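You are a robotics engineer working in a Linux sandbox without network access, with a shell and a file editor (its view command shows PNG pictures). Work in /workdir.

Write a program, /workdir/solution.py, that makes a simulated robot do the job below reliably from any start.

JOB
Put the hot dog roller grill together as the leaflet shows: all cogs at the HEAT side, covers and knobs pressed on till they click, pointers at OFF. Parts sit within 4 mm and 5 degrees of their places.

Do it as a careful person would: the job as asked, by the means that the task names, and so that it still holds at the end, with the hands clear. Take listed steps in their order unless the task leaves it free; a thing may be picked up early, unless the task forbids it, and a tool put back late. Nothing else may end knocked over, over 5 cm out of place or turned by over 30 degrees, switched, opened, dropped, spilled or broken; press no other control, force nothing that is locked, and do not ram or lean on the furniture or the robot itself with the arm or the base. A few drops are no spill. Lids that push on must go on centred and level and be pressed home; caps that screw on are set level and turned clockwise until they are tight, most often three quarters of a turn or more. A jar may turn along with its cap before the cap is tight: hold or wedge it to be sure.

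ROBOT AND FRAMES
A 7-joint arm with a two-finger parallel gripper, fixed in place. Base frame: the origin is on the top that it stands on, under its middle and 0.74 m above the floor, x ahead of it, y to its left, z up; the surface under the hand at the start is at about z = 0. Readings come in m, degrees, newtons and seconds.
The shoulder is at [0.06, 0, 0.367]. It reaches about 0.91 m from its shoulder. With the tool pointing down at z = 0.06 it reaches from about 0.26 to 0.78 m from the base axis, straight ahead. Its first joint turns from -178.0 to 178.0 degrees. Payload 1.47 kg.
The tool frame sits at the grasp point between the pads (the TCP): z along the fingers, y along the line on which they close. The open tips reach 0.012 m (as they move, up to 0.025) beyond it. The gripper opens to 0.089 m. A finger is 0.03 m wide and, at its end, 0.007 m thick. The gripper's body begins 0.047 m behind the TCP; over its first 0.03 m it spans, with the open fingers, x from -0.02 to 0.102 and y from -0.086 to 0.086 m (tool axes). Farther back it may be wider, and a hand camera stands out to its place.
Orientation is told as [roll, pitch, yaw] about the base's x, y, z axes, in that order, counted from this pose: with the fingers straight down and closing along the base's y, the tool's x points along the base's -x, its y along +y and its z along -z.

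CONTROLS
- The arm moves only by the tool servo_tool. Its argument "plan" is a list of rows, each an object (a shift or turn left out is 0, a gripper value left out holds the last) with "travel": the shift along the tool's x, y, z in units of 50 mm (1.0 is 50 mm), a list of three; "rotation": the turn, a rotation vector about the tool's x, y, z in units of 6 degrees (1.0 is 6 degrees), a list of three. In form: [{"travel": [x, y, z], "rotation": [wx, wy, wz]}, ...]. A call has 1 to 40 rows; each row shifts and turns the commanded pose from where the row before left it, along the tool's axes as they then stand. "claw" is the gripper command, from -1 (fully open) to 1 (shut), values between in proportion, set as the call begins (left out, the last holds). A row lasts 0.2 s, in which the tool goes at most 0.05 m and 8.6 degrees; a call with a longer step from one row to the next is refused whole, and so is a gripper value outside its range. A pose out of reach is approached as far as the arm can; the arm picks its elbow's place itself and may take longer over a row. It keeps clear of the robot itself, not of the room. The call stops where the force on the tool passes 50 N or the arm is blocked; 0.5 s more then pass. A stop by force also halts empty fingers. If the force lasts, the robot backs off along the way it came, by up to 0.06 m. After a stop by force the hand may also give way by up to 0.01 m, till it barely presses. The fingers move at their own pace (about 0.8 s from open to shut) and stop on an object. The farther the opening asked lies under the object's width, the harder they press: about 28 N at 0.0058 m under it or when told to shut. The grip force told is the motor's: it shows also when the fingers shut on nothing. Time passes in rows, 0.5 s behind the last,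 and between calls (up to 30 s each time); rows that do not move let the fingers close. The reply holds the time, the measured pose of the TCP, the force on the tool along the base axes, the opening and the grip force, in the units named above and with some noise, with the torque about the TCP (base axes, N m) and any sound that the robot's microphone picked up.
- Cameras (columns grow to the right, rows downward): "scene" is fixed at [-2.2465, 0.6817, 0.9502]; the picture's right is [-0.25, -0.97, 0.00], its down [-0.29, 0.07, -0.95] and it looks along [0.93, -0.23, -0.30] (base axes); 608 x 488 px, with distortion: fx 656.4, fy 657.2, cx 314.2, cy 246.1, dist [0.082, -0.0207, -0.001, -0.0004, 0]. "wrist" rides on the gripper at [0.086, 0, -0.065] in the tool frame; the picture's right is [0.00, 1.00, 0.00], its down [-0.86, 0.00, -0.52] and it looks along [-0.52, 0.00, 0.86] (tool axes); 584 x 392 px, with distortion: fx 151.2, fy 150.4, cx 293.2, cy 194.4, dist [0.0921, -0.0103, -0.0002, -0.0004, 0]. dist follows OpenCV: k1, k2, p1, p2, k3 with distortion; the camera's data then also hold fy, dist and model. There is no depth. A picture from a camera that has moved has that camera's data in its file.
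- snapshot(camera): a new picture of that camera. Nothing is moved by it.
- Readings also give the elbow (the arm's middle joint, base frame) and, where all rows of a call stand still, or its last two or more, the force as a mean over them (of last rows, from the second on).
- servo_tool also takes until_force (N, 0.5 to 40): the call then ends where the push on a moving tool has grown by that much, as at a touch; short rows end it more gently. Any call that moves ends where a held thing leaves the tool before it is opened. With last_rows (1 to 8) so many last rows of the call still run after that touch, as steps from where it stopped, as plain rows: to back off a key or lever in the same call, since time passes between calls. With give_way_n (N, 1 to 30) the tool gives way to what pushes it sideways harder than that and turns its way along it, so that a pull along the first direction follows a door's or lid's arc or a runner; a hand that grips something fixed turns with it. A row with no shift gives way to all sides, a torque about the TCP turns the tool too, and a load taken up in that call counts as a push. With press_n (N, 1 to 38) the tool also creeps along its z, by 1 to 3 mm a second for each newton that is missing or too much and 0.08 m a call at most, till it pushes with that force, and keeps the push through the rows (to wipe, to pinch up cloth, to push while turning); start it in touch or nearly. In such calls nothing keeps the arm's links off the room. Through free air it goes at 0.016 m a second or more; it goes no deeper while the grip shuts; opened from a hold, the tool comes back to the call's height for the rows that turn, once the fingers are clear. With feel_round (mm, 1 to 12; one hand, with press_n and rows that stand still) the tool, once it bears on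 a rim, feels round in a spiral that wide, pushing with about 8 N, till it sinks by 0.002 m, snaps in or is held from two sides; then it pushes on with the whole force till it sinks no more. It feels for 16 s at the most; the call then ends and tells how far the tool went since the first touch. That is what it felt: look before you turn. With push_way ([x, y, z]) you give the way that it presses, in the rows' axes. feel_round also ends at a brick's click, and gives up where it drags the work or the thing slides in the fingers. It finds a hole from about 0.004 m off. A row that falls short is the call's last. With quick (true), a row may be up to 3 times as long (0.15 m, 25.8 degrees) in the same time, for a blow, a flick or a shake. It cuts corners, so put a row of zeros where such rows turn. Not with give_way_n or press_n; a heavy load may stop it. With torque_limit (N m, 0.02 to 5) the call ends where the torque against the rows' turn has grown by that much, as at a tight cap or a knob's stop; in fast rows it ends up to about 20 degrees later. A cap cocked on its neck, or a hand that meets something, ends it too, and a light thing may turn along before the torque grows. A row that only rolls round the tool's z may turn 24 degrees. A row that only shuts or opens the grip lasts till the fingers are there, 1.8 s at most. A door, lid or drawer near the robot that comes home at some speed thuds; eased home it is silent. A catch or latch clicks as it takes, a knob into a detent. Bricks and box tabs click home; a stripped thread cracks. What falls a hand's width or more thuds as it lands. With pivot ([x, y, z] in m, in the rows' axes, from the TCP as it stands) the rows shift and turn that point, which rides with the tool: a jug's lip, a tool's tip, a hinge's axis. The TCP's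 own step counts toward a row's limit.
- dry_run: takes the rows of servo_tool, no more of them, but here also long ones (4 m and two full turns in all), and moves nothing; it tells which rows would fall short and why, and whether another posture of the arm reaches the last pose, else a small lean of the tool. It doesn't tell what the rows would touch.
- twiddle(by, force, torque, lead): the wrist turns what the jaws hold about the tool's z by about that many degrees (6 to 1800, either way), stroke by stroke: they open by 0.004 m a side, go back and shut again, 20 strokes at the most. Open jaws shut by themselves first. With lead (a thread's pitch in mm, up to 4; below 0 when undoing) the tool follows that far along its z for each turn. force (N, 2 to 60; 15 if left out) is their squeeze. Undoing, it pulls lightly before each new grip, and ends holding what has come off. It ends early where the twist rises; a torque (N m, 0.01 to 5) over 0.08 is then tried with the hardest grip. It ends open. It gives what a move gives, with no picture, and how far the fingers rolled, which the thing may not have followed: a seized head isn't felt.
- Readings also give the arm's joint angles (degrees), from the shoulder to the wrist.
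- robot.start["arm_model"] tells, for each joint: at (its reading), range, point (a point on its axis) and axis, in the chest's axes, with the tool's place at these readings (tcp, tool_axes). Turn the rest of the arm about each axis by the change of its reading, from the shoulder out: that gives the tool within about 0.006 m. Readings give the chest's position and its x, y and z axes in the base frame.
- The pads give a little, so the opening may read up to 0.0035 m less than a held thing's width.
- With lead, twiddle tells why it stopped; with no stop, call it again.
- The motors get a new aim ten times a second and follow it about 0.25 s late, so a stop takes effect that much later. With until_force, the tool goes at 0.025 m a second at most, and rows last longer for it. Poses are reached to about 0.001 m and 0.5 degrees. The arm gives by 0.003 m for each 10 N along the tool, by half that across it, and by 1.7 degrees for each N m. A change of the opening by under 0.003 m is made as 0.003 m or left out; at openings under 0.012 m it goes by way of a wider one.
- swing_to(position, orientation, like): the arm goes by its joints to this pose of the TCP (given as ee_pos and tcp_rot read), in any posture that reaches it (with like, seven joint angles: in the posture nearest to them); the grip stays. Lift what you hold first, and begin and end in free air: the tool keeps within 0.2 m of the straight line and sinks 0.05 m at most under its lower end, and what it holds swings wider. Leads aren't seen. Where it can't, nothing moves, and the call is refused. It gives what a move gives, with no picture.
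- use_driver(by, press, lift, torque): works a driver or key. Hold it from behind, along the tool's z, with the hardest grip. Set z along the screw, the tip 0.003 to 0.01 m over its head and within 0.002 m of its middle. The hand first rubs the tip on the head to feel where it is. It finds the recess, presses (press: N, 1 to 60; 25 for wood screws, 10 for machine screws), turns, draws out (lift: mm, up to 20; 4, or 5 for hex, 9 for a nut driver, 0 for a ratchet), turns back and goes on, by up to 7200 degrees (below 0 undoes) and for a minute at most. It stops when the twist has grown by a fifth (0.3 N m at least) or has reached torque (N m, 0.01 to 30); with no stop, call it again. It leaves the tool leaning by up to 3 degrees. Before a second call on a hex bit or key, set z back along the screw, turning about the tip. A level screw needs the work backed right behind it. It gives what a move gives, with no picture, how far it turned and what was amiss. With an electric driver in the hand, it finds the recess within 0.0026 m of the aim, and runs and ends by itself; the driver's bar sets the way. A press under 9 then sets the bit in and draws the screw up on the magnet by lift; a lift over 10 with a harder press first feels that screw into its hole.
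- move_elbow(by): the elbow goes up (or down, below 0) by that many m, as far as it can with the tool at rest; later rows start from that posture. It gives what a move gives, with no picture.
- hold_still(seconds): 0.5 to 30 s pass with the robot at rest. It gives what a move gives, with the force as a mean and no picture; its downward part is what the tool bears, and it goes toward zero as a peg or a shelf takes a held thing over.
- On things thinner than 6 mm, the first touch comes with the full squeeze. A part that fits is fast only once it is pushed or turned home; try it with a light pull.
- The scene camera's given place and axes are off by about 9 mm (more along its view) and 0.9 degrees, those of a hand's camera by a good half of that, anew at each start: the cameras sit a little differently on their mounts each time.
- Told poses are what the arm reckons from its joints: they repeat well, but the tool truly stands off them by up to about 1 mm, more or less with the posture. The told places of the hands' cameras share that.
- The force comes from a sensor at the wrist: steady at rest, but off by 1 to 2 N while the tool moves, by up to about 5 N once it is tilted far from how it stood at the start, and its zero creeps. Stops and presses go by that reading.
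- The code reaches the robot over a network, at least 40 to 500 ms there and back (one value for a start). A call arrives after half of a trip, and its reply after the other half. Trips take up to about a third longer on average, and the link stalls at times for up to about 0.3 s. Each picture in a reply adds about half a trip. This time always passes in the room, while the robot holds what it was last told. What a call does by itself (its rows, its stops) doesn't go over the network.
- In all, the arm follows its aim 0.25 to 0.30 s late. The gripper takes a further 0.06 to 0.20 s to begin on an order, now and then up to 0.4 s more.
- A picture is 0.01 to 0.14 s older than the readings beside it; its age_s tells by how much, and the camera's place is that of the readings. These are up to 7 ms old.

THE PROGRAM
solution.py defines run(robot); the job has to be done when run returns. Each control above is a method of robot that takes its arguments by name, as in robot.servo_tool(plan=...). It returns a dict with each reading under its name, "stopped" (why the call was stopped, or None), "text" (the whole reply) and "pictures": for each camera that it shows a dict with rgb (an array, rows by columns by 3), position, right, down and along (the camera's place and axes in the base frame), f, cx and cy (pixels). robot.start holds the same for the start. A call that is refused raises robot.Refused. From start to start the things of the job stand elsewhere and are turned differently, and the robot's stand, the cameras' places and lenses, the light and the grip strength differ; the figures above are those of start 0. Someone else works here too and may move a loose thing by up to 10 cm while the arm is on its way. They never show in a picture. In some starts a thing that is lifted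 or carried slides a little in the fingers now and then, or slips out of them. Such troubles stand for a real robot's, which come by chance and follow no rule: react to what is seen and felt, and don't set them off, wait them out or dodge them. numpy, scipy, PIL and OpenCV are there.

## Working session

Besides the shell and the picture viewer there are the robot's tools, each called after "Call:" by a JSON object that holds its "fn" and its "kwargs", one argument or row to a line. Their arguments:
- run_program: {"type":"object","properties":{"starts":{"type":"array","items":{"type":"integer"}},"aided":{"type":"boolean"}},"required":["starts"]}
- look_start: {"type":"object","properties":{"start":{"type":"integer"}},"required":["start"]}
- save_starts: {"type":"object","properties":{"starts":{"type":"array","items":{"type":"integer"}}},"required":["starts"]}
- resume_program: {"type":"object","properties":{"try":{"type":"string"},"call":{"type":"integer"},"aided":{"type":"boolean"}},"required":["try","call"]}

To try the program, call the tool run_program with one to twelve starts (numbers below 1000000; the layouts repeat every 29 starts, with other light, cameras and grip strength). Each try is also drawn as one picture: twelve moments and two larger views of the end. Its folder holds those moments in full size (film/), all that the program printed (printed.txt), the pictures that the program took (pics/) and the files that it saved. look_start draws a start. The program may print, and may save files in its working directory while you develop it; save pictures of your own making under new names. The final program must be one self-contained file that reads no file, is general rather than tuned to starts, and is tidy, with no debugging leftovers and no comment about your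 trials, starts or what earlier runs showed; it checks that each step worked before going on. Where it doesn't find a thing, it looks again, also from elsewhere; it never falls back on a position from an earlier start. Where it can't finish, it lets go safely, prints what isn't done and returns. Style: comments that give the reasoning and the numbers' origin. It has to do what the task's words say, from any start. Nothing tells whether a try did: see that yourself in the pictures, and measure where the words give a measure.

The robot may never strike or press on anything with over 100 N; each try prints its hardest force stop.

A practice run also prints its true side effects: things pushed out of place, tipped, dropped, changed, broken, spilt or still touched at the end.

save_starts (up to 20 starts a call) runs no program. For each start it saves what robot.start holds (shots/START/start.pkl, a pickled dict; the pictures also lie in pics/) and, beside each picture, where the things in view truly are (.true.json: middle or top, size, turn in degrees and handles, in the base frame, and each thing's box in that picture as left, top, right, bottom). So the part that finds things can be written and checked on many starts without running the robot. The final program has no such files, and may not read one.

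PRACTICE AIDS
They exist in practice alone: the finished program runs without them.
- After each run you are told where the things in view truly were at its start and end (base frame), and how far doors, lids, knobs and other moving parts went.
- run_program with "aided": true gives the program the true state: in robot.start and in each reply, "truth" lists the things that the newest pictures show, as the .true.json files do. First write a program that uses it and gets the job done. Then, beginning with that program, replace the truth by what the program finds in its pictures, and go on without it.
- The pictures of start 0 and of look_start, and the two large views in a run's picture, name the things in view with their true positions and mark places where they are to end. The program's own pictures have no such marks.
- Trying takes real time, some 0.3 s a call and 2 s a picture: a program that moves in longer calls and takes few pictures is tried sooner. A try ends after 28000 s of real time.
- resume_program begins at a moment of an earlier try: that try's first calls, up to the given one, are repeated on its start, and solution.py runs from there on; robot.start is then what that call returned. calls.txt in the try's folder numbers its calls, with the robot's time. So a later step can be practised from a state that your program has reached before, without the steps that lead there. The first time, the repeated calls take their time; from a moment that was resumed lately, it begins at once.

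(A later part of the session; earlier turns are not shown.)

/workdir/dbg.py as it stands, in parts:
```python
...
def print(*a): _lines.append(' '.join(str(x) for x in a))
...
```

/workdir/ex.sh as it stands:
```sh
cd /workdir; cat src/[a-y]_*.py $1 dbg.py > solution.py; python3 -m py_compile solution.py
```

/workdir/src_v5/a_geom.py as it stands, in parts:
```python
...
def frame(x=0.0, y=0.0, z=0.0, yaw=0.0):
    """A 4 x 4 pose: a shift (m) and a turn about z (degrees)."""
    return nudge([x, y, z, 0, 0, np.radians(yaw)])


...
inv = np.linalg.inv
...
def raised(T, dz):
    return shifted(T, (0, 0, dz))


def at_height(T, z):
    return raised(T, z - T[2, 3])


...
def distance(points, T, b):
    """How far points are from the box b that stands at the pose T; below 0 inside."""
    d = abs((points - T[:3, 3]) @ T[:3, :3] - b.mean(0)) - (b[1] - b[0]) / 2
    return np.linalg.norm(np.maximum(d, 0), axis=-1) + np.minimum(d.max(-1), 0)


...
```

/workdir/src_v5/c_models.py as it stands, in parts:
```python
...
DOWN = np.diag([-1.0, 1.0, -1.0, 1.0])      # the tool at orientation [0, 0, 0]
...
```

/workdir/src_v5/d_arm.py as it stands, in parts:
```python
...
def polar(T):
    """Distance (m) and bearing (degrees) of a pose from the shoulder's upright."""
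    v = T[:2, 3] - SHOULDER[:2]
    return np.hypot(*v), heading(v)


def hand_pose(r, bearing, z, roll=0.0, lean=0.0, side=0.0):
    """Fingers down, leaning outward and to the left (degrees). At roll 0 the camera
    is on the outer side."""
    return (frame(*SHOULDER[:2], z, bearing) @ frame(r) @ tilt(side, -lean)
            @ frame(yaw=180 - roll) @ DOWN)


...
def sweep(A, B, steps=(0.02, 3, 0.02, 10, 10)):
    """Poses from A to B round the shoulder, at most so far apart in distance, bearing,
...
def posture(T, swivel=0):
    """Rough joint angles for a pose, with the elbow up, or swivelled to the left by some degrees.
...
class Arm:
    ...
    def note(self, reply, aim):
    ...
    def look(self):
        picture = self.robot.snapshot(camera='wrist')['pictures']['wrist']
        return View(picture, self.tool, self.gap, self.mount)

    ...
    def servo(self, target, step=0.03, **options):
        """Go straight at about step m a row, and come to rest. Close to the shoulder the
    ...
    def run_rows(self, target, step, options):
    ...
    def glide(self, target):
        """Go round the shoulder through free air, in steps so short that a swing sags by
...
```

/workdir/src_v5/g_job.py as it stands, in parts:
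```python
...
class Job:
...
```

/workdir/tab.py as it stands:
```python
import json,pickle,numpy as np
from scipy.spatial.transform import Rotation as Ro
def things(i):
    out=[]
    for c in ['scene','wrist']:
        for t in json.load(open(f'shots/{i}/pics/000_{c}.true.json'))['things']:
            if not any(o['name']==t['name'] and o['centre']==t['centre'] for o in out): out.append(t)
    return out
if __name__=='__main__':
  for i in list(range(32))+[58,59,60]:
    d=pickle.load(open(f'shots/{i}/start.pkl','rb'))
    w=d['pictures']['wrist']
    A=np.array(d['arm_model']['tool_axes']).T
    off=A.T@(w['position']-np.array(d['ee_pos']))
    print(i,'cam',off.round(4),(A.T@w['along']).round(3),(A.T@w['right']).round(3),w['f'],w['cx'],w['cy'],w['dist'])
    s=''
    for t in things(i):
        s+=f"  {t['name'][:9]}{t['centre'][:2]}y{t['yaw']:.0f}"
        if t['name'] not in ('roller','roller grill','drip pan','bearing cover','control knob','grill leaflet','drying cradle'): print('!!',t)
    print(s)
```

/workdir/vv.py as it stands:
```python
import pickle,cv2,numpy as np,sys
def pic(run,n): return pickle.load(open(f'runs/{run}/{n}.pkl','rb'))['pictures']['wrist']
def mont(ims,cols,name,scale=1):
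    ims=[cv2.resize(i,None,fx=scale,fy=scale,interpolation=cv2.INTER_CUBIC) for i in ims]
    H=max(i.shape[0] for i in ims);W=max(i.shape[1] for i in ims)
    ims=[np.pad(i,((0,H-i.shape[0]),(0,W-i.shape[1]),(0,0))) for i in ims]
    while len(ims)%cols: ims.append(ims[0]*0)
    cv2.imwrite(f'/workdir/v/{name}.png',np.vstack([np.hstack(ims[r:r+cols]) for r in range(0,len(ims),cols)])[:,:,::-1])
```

```bash
cd /workdir && cat > e12.py <<'E'

def run(robot):
    job=Job(robot); arm=job.arm
    def dry(T):
        move=inv(arm.aim)@T
        rows=[{'travel':(move[:3,3]/0.05).tolist(),'rotation':(Rotation.from_matrix(move[:3,:3]).as_rotvec(degrees=True)/6).tolist()}]
        robot.dry_run(plan=rows)
    def sw(T,like):
        angles = Rotation.from_matrix((T @ DOWN)[:3, :3]).as_euler('xyz', degrees=True)
        arm.note(robot.swing_to(position=T[:3,3].tolist(),like=list(map(float,like)),orientation=angles.tolist()),T)
    arm.servo(at_height(arm.aim,0.35))
    for bearing,roll,s in ((-22,0,1),(-22,-30,-1),(-60,40,-1)):
        G=hand_pose(0.34,bearing,0.21,roll,20)
        arm.glide(raised(G,0.1)); arm.servo(G)
        print('GATE',bearing,roll,s)
        try:
            sw(G,[bearing-s*87,21,s*105,149,s*120,-30,roll-s*113])
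            arm.look()
            for r,lean in ((0.16,0),(0.125,-8)):
                if bearing==-60: r+=0.05
                T=hand_pose(r,bearing,0.175,roll,lean)
                for P in sweep(arm.aim,T,(0.08,30,0.13,45,15))[1:]: arm.run_rows(P,0.03,{})
                for z in (0.135,0.11): arm.run_rows(at_height(T,z),0.01,{})
                arm.look()
                dry(at_height(T,0.08)); dry(at_height(T,0.03))
                for rr,ll in ((0.105,0),(0.12,0),(0.135,0),(0.105,-8)): dry(hand_pose(rr,bearing,0.11,roll,ll))
                for z in (0.135,0.175): arm.run_rows(at_height(T,z),0.01,{})
            for P in sweep(arm.aim,G,(0.08,30,0.13,45,15))[1:]: arm.run_rows(P,0.03,{})
            sw(G,posture(G))
        except Exception as e: print('EXC',e)
E
sh ex.sh e12.py
```

```text
(no output)
```

Call:
{"fn": "run_program", "kwargs": {
  "starts": [9],
  "aided": true
}}

```text
start 9: the program ran to its end; ended at 128 s after 103 calls; force stops 0; side effects: none; picture: runs/040_start9/film.png
truly, at the start (base frame, m): roller grill middle [0.266, -0.125, 0.055], turned -90.0 degrees; drip pan middle [0.118, -0.439, 0.009], turned 95.0 degrees; roller middle [0.292, 0.258, 0.024], turned -11.0 degrees; roller middle [0.282, 0.211, 0.024], turned 169.0 degrees; roller middle [0.274, 0.166, 0.024], turned -11.0 degrees; roller middle [0.265, 0.119, 0.024], turned -11.0 degrees; roller middle [0.255, 0.072, 0.024], turned 169.0 degrees; bearing cover middle [0.336, -0.392, 0.008], turned -160.0 degrees; control knob middle [0.221, -0.612, 0.01], turned 157.0 degrees; bearing cover middle [0.451, -0.505, 0.008], turned -167.0 degrees; control knob middle [0.355, -0.636, 0.01], turned -30.0 degrees; grill leaflet middle [0.537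, -0.132, 0.133], turned -92.0 degrees; drying cradle middle [0.274, 0.165, 0.012], turned -101.0 degrees
truly, at the end (base frame, m): roller grill middle [0.266, -0.125, 0.055], turned -90.0 degrees; drip pan middle [0.118, -0.439, 0.009], turned 95.0 degrees; roller middle [0.292, 0.258, 0.024], turned -11.0 degrees; roller middle [0.282, 0.211, 0.024], turned 169.0 degrees; roller middle [0.274, 0.166, 0.024], turned -11.0 degrees; roller middle [0.265, 0.119, 0.024], turned -11.0 degrees; roller middle [0.255, 0.072, 0.024], turned 169.0 degrees; bearing cover middle [0.336, -0.392, 0.008], turned -160.0 degrees; control knob middle [0.221, -0.612, 0.01], turned 157.0 degrees; bearing cover middle [0.451, -0.505, 0.008], turned -167.0 degrees; control knob middle [0.355, -0.636, 0.01], turned -30.0 degrees; grill leaflet middle [0.537, -0.132, 0.133], turned -92.0 degrees
```

```bash
cd /workdir && sed -E 's/F\[[^]]*\] M\[[^]]*\] g[0-9.]* //' runs/040_start9/trace.txt | cut -c1-250
```

```text
  #1 servo plan=3 t1 [468.7 71.8 350.0] [0.0 0.0 -0.1] q[91 -38 -66 123 -35 77 -141]  
  #2 swing  t4 [435.1 -39.6 329.4] [-0.2 9.9 -101.1] q[-3 -18 -8 135 8 63 -93]  
  #3 swing  t7 [375.5 -127.7 310.1] [-0.2 19.9 158.0] q[-22 -40 0 161 0 39 -0]  
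  #4 servo plan=6 t9 [375.0 -127.4 210.0] [-0.1 19.8 158.1] q[-22 -24 -0 170 0 14 -0]  
GATE -22 0 1
  #5 swing  t12 [375.4 -127.9 210.5] [0.1 20.0 158.0] q[-110 29 108 148 117 -38 -112]  
  #6 snap
  #7 servo plan=5 t14 [319.3 -105.0 197.9] [0.1 13.5 158.0] q[-115 34 114 154 122 -43 -113]  
  #8 servo plan=5 t16 [264.0 -82.4 186.4] [0.0 6.8 158.0] q[-118 38 118 160 127 -47 -113]  
  #9 servo plan=5 t18 [208.4 -60.3 174.7] [0.1 0.1 158.0] q[-140 24 133 163 150 -38 -138]  
  #10 servo plan=6 t20 [208.2 -59.9 135.2] [0.1 0.1 158.0] q[-139 11 126 162 159 -25 -151]  
  #11 servo plan=5 t22 [208.4 -59.9 117.3] [0.2 0.1 158.0] q[-135 2 116 162 173 -20 -170]  {'out of reach, approached as far as the arm can': 'row 3 (row 3: joint 5 at its end (1 is at the shoulder); short by 0.007 m and 0.0 degrees)'}
  #12 snap
  #13 dry_run would fall short: row 1 (row 1: joint 5 at its end (1 is at the shoulder); short by 0.037 m and 0.0 degrees; another posture of the arm reaches the last pose)
  #14 dry_run would fall short: row 1 (row 1: joint 5 at its end (1 is at the shoulder); short by 0.087 m and 0.0 degrees; another posture of the arm reaches the last pose)
  #15 dry_run would fall short: row 1 (row 1: the arm would meet the robot's body; short by 0.055 m and 0.0 degrees; no clear posture reaches the last pose from here; it does with the tool turned by [-12.0, 28.0, 0.0] degrees about the base axes)
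  #16 dry_run would fall short: row 1 (row 1: the arm would meet the robot's body; short by 0.041 m and 0.0 degrees; no clear posture reaches the last pose from here; it does with the tool turned by [-6.0, 14.0, 0.0] degrees about the base axes)
  #17 dry_run would fall short: row 1 (row 1: the arm would meet the robot's body; short by 0.026 m and 0.0 degrees; another posture of the arm reaches the last pose)
  #18 dry_run would fall short: row 1 (row 1: the arm would meet the robot's body; short by 0.054 m and 8.0 degrees; no clear posture reaches the last pose from here; it does with the tool turned by [-6.0, 14.0, 2.0] degrees about the base axes)
  #19 servo plan=4 t26 [208.4 -60.0 134.8] [-0.1 0.0 158.0] q[-141 10 127 162 161 -25 -154]  
  #20 servo plan=6 t28 [208.4 -60.4 174.6] [-0.1 0.0 158.0] q[-143 23 134 162 153 -38 -142]  
  #21 servo plan=4 t30 [175.4 -47.1 175.1] [-0.1 -8.1 158.1] q[-147 18 134 162 162 -40 -154]  
  #22 servo plan=6 t31 [176.4 -47.4 134.9] [-0.1 -8.1 158.1] q[-141 4 121 162 173 -29 -171]  
  #23 servo plan=5 t32 [176.4 -47.3 135.0] [-0.1 -8.0 158.1] q[-141 4 121 162 173 -29 -171]  {'out of reach, approached as far as the arm can': "row 1 (row 1: the arm would meet the robot's body; short by 0.008 m and 0.0 degrees)"}
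  #24 snap
  #25 dry_run would fall short: row 1 (row 1: the arm would meet the robot's body; short by 0.055 m and 0.0 degrees; another posture of the arm reaches the last pose)
  #26 dry_run would fall short: row 1 (row 1: joint 5 at its end (1 is at the shoulder); short by 0.105 m and 0.0 degrees; no clear posture reaches the last pose from here; it does with the tool turned by [14.0, -6.0, -2.0] degrees about the base axe
  #27 dry_run would fall short: row 1 (row 1: the arm would meet the robot's body; short by 0.032 m and 8.0 degrees; no clear posture reaches the last pose from here; it does with the tool turned by [-12.0, 28.0, 0.0] degrees about the base axes)
  #28 dry_run would fall short: row 1 (row 1: the arm would meet the robot's body; short by 0.026 m and 8.0 degrees; no clear posture reaches the last pose from here; it does with the tool turned by [-6.0, 14.0, 0.0] degrees about the base axes)
  #29 dry_run would fall short: row 1 (row 1: the arm would meet the robot's body; short by 0.007 m and 2.0 degrees; another posture of the arm reaches the last pose)
  #30 dry_run would fall short: row 1 (row 1: the arm would meet the robot's body; short by 0.032 m and 0.0 degrees; no clear posture reaches the last pose from here; it does with the tool turned by [-6.0, 14.0, 2.0] degrees about the base axes)
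  #31 servo plan=3 t36 [175.6 -46.6 135.1] [-0.1 -8.1 158.1] q[-141 5 122 162 173 -29 -170]  
  #32 servo plan=6 t37 [175.5 -46.5 174.8] [-0.1 -8.1 158.1] q[-146 19 133 162 162 -41 -153]  
  #33 servo plan=5 t39 [242.2 -74.2 186.5] [-0.2 1.1 157.9] q[-136 20 126 155 153 -39 -145]  
  #34 servo plan=5 t41 [308.4 -101.4 198.3] [-0.1 10.6 157.8] q[-130 18 121 149 147 -34 -140]  
  #35 servo plan=5 t43 [375.0 -127.9 210.3] [-0.2 20.1 158.0] q[-126 12 116 143 146 -26 -141]  
  #36 swing  t47 [375.3 -127.6 210.0] [0.0 20.3 157.9] q[-22 -24 -0 170 -0 14 0]  
  #37 swing  t48 [374.8 -127.1 310.2] [10.6 17.3 -170.3] q[-22 -41 0 161 -0 39 -30]  
  #38 servo plan=6 t50 [375.4 -126.8 209.6] [10.5 17.2 -170.4] q[-22 -24 -0 170 -1 14 -29]  
GATE -22 -30 -1
  #39 swing  t54 [375.3 -127.3 210.7] [10.2 17.3 -170.3] q[67 28 -109 148 -118 -38 83]  
  #40 snap
  #41 servo plan=5 t56 [319.1 -104.8 198.8] [6.6 11.6 -171.3] q[71 33 -114 154 -123 -43 84]  
  #42 servo plan=5 t58 [264.2 -82.2 186.4] [3.2 5.9 -171.8] q[74 37 -118 160 -127 -47 84]  
  #43 servo plan=5 t59 [208.6 -60.0 175.2] [0.1 -0.1 -171.9] q[76 41 -121 166 -132 -49 84]  
  #44 servo plan=6 t61 [208.6 -59.6 134.9] [0.0 -0.1 -172.0] q[69 32 -111 168 -126 -38 79]  
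  #45 servo plan=5 t63 [208.7 -59.2 112.4] [-0.7 -0.1 -171.9] q[60 24 -102 169 -124 -29 76]  
  #46 snap
  #47 dry_run every row is in reach
  #48 dry_run every row is in reach
  #49 dry_run would fall short: row 1 (row 1: the arm would meet the robot's body; short by 0.024 m and 0.0 degrees; no clear posture reaches the last pose from here)
  #50 dry_run would fall short: row 1 (row 1: the arm would meet the robot's body; short by 0.009 m and 0.0 degrees; no clear posture reaches the last pose from here; it does with the tool turned by [15.0, 2.0, 0.0] degrees about the base axes)
  #51 dry_run every row is in reach
  #52 dry_run would fall short: row 1 (row 1: the arm would meet the robot's body; short by 0.014 m and 2.0 degrees; no clear posture reaches the last pose from here)
  #53 servo plan=5 t67 [207.6 -60.2 132.1] [0.6 0.2 -172.0] q[70 31 -112 169 -126 -36 79]  
  #54 servo plan=7 t69 [208.7 -59.8 175.6] [0.3 0.0 -172.0] q[77 41 -122 166 -132 -49 84]  
  #55 servo plan=4 t70 [176.1 -47.1 175.4] [-4.1 -7.0 -171.7] q[73 42 -117 166 -137 -53 87]  
  #56 servo plan=6 t72 [176.8 -46.1 136.2] [-4.0 -7.0 -171.7] q[65 34 -105 168 -132 -42 85]  
  #57 servo plan=5 t74 [175.0 -47.9 109.0] [-4.1 -7.0 -171.7] q[54 29 -94 168 -128 -34 80]  
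  #58 snap
  #59 dry_run every row is in reach
  #60 dry_run every row is in reach
  #61 dry_run would fall short: row 1 (row 1: the arm would meet the robot's body; short by 0.014 m and 6.0 degrees; no clear posture reaches the last pose from here)
  #62 dry_run would fall short: row 1 (row 1: the arm would meet the robot's body; short by 0.002 m and 4.0 degrees; no clear posture reaches the last pose from here; it does with the tool turned by [15.0, 2.0, 0.0] degrees about the base axes)
  #63 dry_run every row is in reach
  #64 dry_run would fall short: row 1 (row 1: the arm would meet the robot's body; short by 0.01 m and 0.0 degrees; no clear posture reaches the last pose from here)
  #65 servo plan=5 t78 [176.6 -46.8 135.5] [-4.0 -7.0 -171.7] q[65 34 -105 167 -133 -41 85]  
  #66 servo plan=6 t80 [176.7 -46.5 175.2] [-3.9 -6.8 -171.7] q[74 42 -117 166 -138 -53 88]  
  #67 servo plan=5 t81 [242.8 -73.1 187.0] [0.7 1.0 -172.1] q[73 38 -116 159 -132 -50 88]  
  #68 servo plan=5 t83 [308.9 -100.8 199.0] [5.5 9.0 -171.6] q[71 34 -114 153 -126 -45 87]  
  #69 servo plan=5 t85 [375.4 -128.0 210.8] [10.7 17.3 -170.5] q[68 27 -110 148 -119 -36 84]  
  #70 swing  t88 [375.2 -127.9 210.2] [10.3 17.3 -170.4] q[-22 -24 0 170 0 14 -30]  
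  #71 swing  t90 [229.6 -294.6 310.0] [-13.2 15.1 78.1] q[-60 -40 -0 161 -0 39 40]  
  #72 servo plan=6 t92 [229.6 -294.5 210.1] [-13.1 15.1 78.3] q[-60 -24 -0 170 -0 14 40]  
GATE -60 40 -1
  #73 swing  t96 [230.0 -294.9 210.5] [-13.4 15.2 78.2] q[28 29 -109 148 -117 -38 152]  
  #74 snap
  #75 servo plan=5 t98 [197.1 -237.8 192.7] [-6.6 7.6 79.6] q[28 34 -109 152 -124 -45 156]  
  #76 servo plan=5 t100 [165.3 -181.9 175.1] [-0.2 -0.1 80.1] q[27 37 -108 156 -130 -49 158]  
  #77 servo plan=6 t102 [165.3 -181.8 134.9] [-0.2 -0.1 80.1] q[18 32 -96 159 -124 -40 153]  
  #78 servo plan=5 t103 [165.2 -181.7 110.4] [-0.2 -0.1 80.1] q[9 28 -85 160 -120 -33 148]  
  #79 snap
  #80 dry_run every row is in reach
  #81 dry_run every row is in reach
  #82 dry_run would fall short: row 1 (row 1: the arm would meet the robot's body; short by 0.074 m and 0.0 degrees; no clear posture reaches the last pose from here; it does with the tool turned by [3.0, 15.0, 0.0] degrees about the base axes)
  #83 dry_run would fall short: row 1 (row 1: the arm would meet the robot's body; short by 0.06 m and 0.0 degrees; no clear posture reaches the last pose from here; it does with the tool turned by [3.0, 15.0, 0.0] degrees about the base axes)
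  #84 dry_run would fall short: row 1 (row 1: the arm would meet the robot's body; short by 0.045 m and 0.0 degrees; no clear posture reaches the last pose from here; it does with the tool turned by [3.0, 15.0, 0.0] degrees about the base axes)
  #85 dry_run would fall short: row 1 (row 1: the arm would meet the robot's body; short by 0.074 m and 5.0 degrees; no clear posture reaches the last pose from here; it does with the tool turned by [-9.0, 12.0, 2.0] degrees about the base axes)
  #86 servo plan=5 t107 [165.3 -181.7 135.0] [-0.2 -0.1 80.1] q[18 31 -95 158 -125 -39 153]  
  #87 servo plan=6 t109 [165.3 -182.1 174.9] [-0.2 -0.1 80.1] q[27 39 -107 157 -128 -50 156]  
  #88 servo plan=4 t110 [147.3 -151.5 174.8] [4.9 -6.1 79.9] q[24 43 -104 157 -132 -56 157]  
  #89 servo plan=6 t112 [147.1 -151.7 135.1] [4.9 -6.0 79.9] q[15 40 -93 159 -126 -48 153]  
  #90 servo plan=5 t114 [147.3 -151.6 110.8] [4.9 -6.0 79.9] q[9 38 -85 160 -120 -43 149]  
  #91 snap
  #92 dry_run would fall short: row 1 (row 1: the arm would meet the robot's body; short by 0.03 m and 0.0 degrees; no clear posture reaches the last pose from here)
  #93 dry_run would fall short: row 1 (row 1: the arm would meet the robot's body; short by 0.08 m and 0.0 degrees; another posture of the arm reaches the last pose)
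  #94 dry_run would fall short: row 1 (row 1: the arm would meet the robot's body; short by 0.069 m and 8.0 degrees; no clear posture reaches the last pose from here; it does with the tool turned by [3.0, 15.0, 0.0] degrees about the base axes)
  #95 dry_run would fall short: row 1 (row 1: the arm would meet the robot's body; short by 0.054 m and 8.0 degrees; no clear posture reaches the last pose from here; it does with the tool turned by [-9.0, 12.0, 0.0] degrees about the base axes)
  #96 dry_run would fall short: row 1 (row 1: the arm would meet the robot's body; short by 0.039 m and 8.0 degrees; no clear posture reaches the last pose from here; it does with the tool turned by [-9.0, 12.0, 0.0] degrees about the base axes)
  #97 dry_run would fall short: row 1 (row 1: the arm would meet the robot's body; short by 0.066 m and 0.0 degrees; no clear posture reaches the last pose from here; it does with the tool turned by [-9.0, 12.0, 2.0] degrees about the base axes)
  #98 servo plan=5 t118 [147.3 -151.6 136.2] [5.2 -6.2 79.8] q[15 40 -93 158 -126 -48 154]  
  #99 servo plan=6 t120 [147.7 -151.7 176.1] [5.2 -6.2 79.8] q[24 43 -104 157 -132 -56 157]  
  #100 servo plan=4 t121 [175.3 -199.0 188.2] [-1.0 0.9 80.1] q[25 40 -107 153 -128 -53 157]  
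  #101 servo plan=4 t123 [202.4 -247.1 198.2] [-6.8 8.2 79.5] q[26 38 -108 151 -121 -49 154]  
  #102 servo plan=4 t124 [229.2 -294.9 209.4] [-12.8 15.3 78.3] q[26 33 -107 148 -114 -42 149]  
  #103 swing  t128 [229.6 -294.5 209.9] [-13.1 15.3 78.0] q[-60 -24 0 170 -0 14 41]  
cpu 1.197084959
```

```bash
cd /workdir && python3 -c "
from lib import *
from tab import things
for i in range(29):
    T=things(i); g=[t for t in T if t['name']=='roller grill']
    if not g: continue
    G=frame(*g[0]['centre'][:2],0,g[0]['yaw'])
    d=min(distance(np.array([0.06,0,t['centre'][2]]),frame(*t['centre'],t['yaw']),np.outer([-.5,.5],t['size'])) for t in T)
    print(i,round(d,2),[(round(float(polar(G@frame(x,-.108))[0]),3),round(polar(G@frame(x,-.108))[1])) for x in (-.085,.085)])
"
```

```text
0 0.16 [(0.213, 2), (0.355, -17)]
1 0.07 [(0.171, -56), (0.33, -71)]
2 0.16 [(0.254, -5), (0.393, -23)]
3 0.08 [(0.205, -60), (0.359, -75)]
4 0.08 [(0.241, 59), (0.115, 19)]
5 0.11 [(0.139, -7), (0.236, -52)]
6 0.09 [(0.146, 41), (0.147, -30)]
7 0.09 [(0.213, -53), (0.364, -70)]
8 0.12 [(0.163, -33), (0.29, -63)]
9 0.07 [(0.106, -22), (0.232, -65)]
10 0.15 [(0.225, -1), (0.371, -18)]
11 0.1 [(0.399, 21), (0.261, 3)]
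12 0.08 [(0.233, 61), (0.116, 17)]
13 0.11 [(0.278, 56), (0.156, 23)]
14 0.07 [(0.341, 68), (0.198, 48)]
15 0.11 [(0.351, 62), (0.215, 41)]
16 0.08 [(0.368, 71), (0.208, 59)]
17 0.12 [(0.202, 39), (0.153, -16)]
18 0.11 [(0.335, 65), (0.188, 46)]
19 0.12 [(0.247, 54), (0.148, 12)]
20 0.11 [(0.161, -5), (0.317, -22)]
21 0.07 [(0.232, -63), (0.395, -73)]
22 0.12 [(0.164, -31), (0.293, -60)]
23 0.18 [(0.228, 11), (0.344, -15)]
24 0.15 [(0.361, 28), (0.203, 14)]
25 0.13 [(0.196, -1), (0.342, -20)]
26 0.1 [(0.154, -50), (0.309, -68)]
27 0.1 [(0.158, -45), (0.301, -69)]
28 0.09 [(0.208, -58), (0.362, -73)]
```

```bash
cd /workdir && ls && wc -l src/*.py && cat src/d_arm.py
```

```text
__pycache__
ba0.py
base0.py
base1.py
build.sh
cal2.pkl
cal2b.pkl
dbg.py
dr.py
dr2.py
e1.py
e10.py
e11.py
e12.py
e2.py
e3.py
e4.py
e5.py
e6.py
e7.py
e8.py
e9.py
ed.py
ex.sh
geo.py
h2.npy
inj.py
k0.py
kin0.py
lib.py
m2.py
meas.py
old_arm.py
pics
pp.sh
runs
shots
sm.sh
solution.py
src
src_v1
src_v2
src_v3
src_v4
src_v5
start0
t1.py
t10.py
t11.py
t12.py
t13.py
t14.py
t15.py
t16.py
t17.py
t18.py
t19.py
t2.py
t20.py
t21.py
t22.py
t23.py
t24.py
t25.py
t26.py
t27.py
t28.py
t29.py
t3.py
t30.py
t31.py
t32.py
t33.py
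t34.py
t35.py
t36.py
t37.py
t38.py
t39.py
t4.py
t40.py
t41.py
t42.py
t43.py
t44.py
t5.py
t6.py
t7.py
t8.py
t9.py
tab.py
tp.py
tr.sh
tw.py
tw2.py
tw3.py
v
vv.py
   108 src/a_geom.py
   330 src/b_view.py
   456 src/c_models.py
   210 src/d_arm.py
   175 src/e_room.py
   332 src/f_plan.py
   488 src/g_job.py
  2099 total


# ---------------------------------------------------------------- the arm

SHOULDER = np.array([0.06, 0.0, 0.367])
# From the arm's model: shoulder to elbow, elbow to joint 6, joint 6 to the tool's
# axis, and from there to the TCP.
UPPER_ARM, FOREARM, CRANK, HAND = 0.2977, 0.3512, 0.076, 0.247
OPEN = 0.0888
STILL = {'travel': [0, 0, 0]}


def polar(T):
    """Distance (m) and bearing (degrees) of a pose from the shoulder's upright."""
    v = T[:2, 3] - SHOULDER[:2]
    return np.hypot(*v), heading(v)


def hand_pose(r, bearing, z, roll=0.0, lean=0.0, side=0.0):
    """Fingers down, leaning outward and to the left (degrees). At roll 0 the camera
    is on the outer side."""
    return (frame(*SHOULDER[:2], z, bearing) @ frame(r) @ tilt(side, -lean)
            @ frame(yaw=180 - roll) @ DOWN)


def stance(T):
    """The arguments of hand_pose for a pose."""
    r, bearing = polar(T)
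    R = frame(yaw=-bearing) @ T
    x, y, z = R[:3, 2]
    lean, side = np.array([x, y]) * np.degrees(np.arccos(np.clip(-z, -1, 1))) / max(np.hypot(x, y), 1e-9)
    roll = -heading((tilt(-side, lean) @ R)[:, 0])
    return np.array([r, bearing, T[2, 3], roll, lean, side])


def moved(T, r, bearing, roll):
    """A pose brought to another place round the shoulder, with the tool's tilt as it is,
    so that a held part stays level."""
    return hand_pose(r, bearing, T[2, 3], roll) @ inv(hand_pose(*stance(T)[:4])) @ T


def sweep(A, B, steps=(0.02, 3, 0.02, 10, 10)):
    """Poses from A to B round the shoulder, at most so far apart in distance, bearing,
    height, roll and tilt. The roll never passes the wrist's stop at 180 degrees."""
    a, b = (np.r_[stance(T)[:4], Rotation.from_matrix(
        (inv(hand_pose(*stance(T)[:4])) @ T)[:3, :3]).as_rotvec(degrees=True)] for T in (A, B))
    s = np.linspace(a, b, int(max(abs(b - a) / np.r_[steps, steps[4], steps[4]])) + 2)
    poses = np.tile(np.eye(4), (len(s), 1, 1))
    poses[:, :3, :3] = (Rotation.from_rotvec(np.outer(s[:, 1] + 180 - s[:, 3], [0, 0, 1]), degrees=True)
                        .as_matrix() @ DOWN[:3, :3] @ Rotation.from_rotvec(s[:, 4:], degrees=True).as_matrix())
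    bearing = np.radians(s[:, 1])
    poses[:, :3, 3] = np.c_[SHOULDER[:2] + s[:, :1] * np.c_[np.cos(bearing), np.sin(bearing)], s[:, 2]]
    return poses


def wrist(T):
    """Distance from the shoulder's upright and height over the shoulder of joint 6."""
    x, y, z = T[:3, 3] - HAND * T[:3, 2] - SHOULDER
    lean = np.radians(stance(T)[4])
    return np.hypot(x, y) - CRANK * np.cos(lean), z - CRANK * np.sin(lean)


def posture(T, swivel=0):
    """Rough joint angles for a pose, with the elbow up, or swivelled to the left by some degrees.
    The constants are the angles between the links and the joints' zeros, and how much the other
    joints make up for a swivel."""
    out, up = wrist(T)
    d = np.clip(np.hypot(out, up), 0.06, UPPER_ARM + FOREARM - 1e-6)
    upper = heading([up, out]) - np.degrees(np.arccos(
        (UPPER_ARM ** 2 + d ** 2 - FOREARM ** 2) / (2 * UPPER_ARM * d)))
    bend = np.degrees(np.arccos(
        (d ** 2 - UPPER_ARM ** 2 - FOREARM ** 2) / (2 * UPPER_ARM * FOREARM)))
    _, bearing, _, roll, lean, _ = stance(T)
    return np.array([bearing - 0.7 * swivel, upper - 10.2, swivel, bend + 22.9, 0.7 * swivel,
                     167.2 - lean - upper - bend, roll - 0.45 * swivel])


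def is_folded(T):
    """Whether the elbow is within 5 degrees of its stop."""
    return posture(T)[3] > 176


def forearm(T):
    """Points along the middle of the links from the elbow to the hand."""
    bearing, upper = np.radians(posture(T)[:2] + [0, 10.2])
    elbow = SHOULDER + UPPER_ARM * np.array(
        [np.sin(upper) * np.cos(bearing), np.sin(upper) * np.sin(bearing), np.cos(upper)])
    return np.linspace(elbow, T[:3, 3] - HAND * T[:3, 2], 12)


class Arm:
    """The robot's controls in terms of 4 x 4 poses."""

    def __init__(self, robot):
        self.robot, self.state = robot, robot.start
        self.aim = self.tool        # the commanded pose, from which servo rows count
        self.mount = np.eye(4)      # the error of the wrist camera's mount
        self.width = None           # of what the fingers hold
        self.clicked = False        # whether a snap was heard, and no pop since

    @property
    def tool(self):
        T = np.eye(4)
        T[:3, :3] = Rotation.from_euler('xyz', self.state['tcp_rot'], degrees=True).as_matrix()
        T[:3, 3] = self.state['ee_pos']
        return T @ DOWN

    @property
    def gap(self):
        return self.state['finger_gap']

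    @property
    def down(self):
        """Straight down in the tool's axes."""
        return (-self.aim[2, :3]).tolist()

    def note(self, reply, aim):
        self.state, self.aim = reply, aim
        heard = reply.get('heard') or ''
        if 'snap' in heard or 'pop' in heard:
            self.clicked = heard.rfind('snap') > heard.rfind('pop')
        # Shut fingers that have lost their thing go on to an opening of 0.
        if self.width and self.gap < self.width / 2:
            self.width, self.aim = None, self.tool
            raise Trouble('it slipped out of the fingers')

    def look(self):
        picture = self.robot.snapshot(camera='wrist')['pictures']['wrist']
        return View(picture, self.tool, self.gap, self.mount)

    def fingers(self, gap):
        self.width = None
        self.note(self.robot.servo_tool(plan=[STILL], claw=1 - 2 * gap / OPEN), self.aim)

    def servo(self, target, step=0.03, **options):
        """Go straight at about step m a row, and come to rest. Close to the shoulder the
        arm can only fold far enough with its elbow out to one side."""
        for _ in range(2):
            self.run_rows(target, step, options)
            if not any(key.startswith('out of reach') for key in self.state):
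                return
            self.aim = self.tool
            if self.state['joint angles'][3] < 170:
                break
            self.note(self.robot.move_elbow(by=-0.08), self.aim)
        raise Trouble('the arm fell short')

    def run_rows(self, target, step, options):
        start, move = self.aim, inv(self.aim) @ target
        distance, angle = apart(start, target)
        n = int(np.clip(np.ceil(max(distance / step, angle / 7)), 1, 38))
        shift, turn = move[:3, 3], Rotation.from_matrix(move[:3, :3]).as_rotvec()
        rows = [{'travel': (Rotation.from_rotvec(-k / n * turn).apply(shift) / n / 0.05).tolist(),
                 'rotation': (np.degrees(turn) / n / 6).tolist()} for k in range(n)]
        self.note(self.robot.servo_tool(plan=rows + [STILL] * 2, **options), target)
        stopped = self.state['stopped']
        # Giving way moves the commanded pose, and in free air the tool is where that is.
        astray = distance < 0.001 if stopped else apart(self.tool, target)[0] > 0.0015
        if 'give_way_n' in options or astray:
            self.aim = self.tool
        elif stopped:
            # The commanded pose stays on the line, as far along as the tool got.
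            part = apply(inv(start), self.tool[:3, 3]) @ shift / distance ** 2
            self.aim = start @ nudge(part * np.r_[shift, turn])
        if stopped and not options:
            raise Trouble('the arm met something')

    def press(self, force):
        """Bear down for 2 s. The arm bends sideways as it pushes, so it gives way to the sides."""
        self.note(self.robot.servo_tool(plan=[STILL] * 10, press_n=force, push_way=self.down,
                                        give_way_n=3), self.aim)
        self.aim = self.tool

    def swing(self, target, swivel=0):
        """Go by the joints. Servo moves let the elbow drift; low over the work it is
        brought back by only 15 degrees a time, so that the hand keeps its way."""
        like = posture(target, swivel)
        if min(target[2, 3], self.aim[2, 3]) < 0.28:
            drift = self.state['joint angles'] - posture(self.aim, swivel)
            like += drift * (1 - 15 / max(abs(drift[2]), 15))
        angles = Rotation.from_matrix((target @ DOWN)[:3, :3]).as_euler('xyz', degrees=True)
        self.note(self.robot.swing_to(position=target[:3, 3].tolist(), like=like.tolist(),
                                      orientation=angles.tolist()), target)
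        if self.state['stopped']:
            self.aim = self.tool
            raise Trouble('the arm met something on its way')

    def glide(self, target):
        """Go round the shoulder through free air, in steps so short that a swing sags by
        under 1 cm, or half of that with a part. Swings can't fold the arm as tightly as
        the servo does, and that folds it furthest with the elbow out to the right."""
        steps = (0.08, 30, 0.13, 45, 15) if self.width else (0.13, 50, 0.13, 110, 25)
        for pose in sweep(self.aim, target, steps)[1:]:
            try:
                if not is_folded(pose):
                    self.swing(pose)
                    continue
                for _ in range(4):
                    if self.state['joint angles'][2] > -35 and not is_folded(self.aim):
                        self.swing(self.aim, swivel=-50)
            except self.robot.Refused:
                pass
            self.servo(pose)

    def unfold(self):
        """Going straight up from close to the shoulder can jam the arm. A lean of 10 degrees
        takes the wrist 4 cm further out, and a rise of 2 cm keeps the camera at its height."""
        if is_folded(self.aim) and self.aim[2, 3] < 0.2:
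            axes = frame(*self.aim[:3, 3], polar(self.aim)[1])
            self.servo(raised(axes @ tilt(about_y=10) @ inv(axes) @ self.aim, 0.02), 0.01)
```

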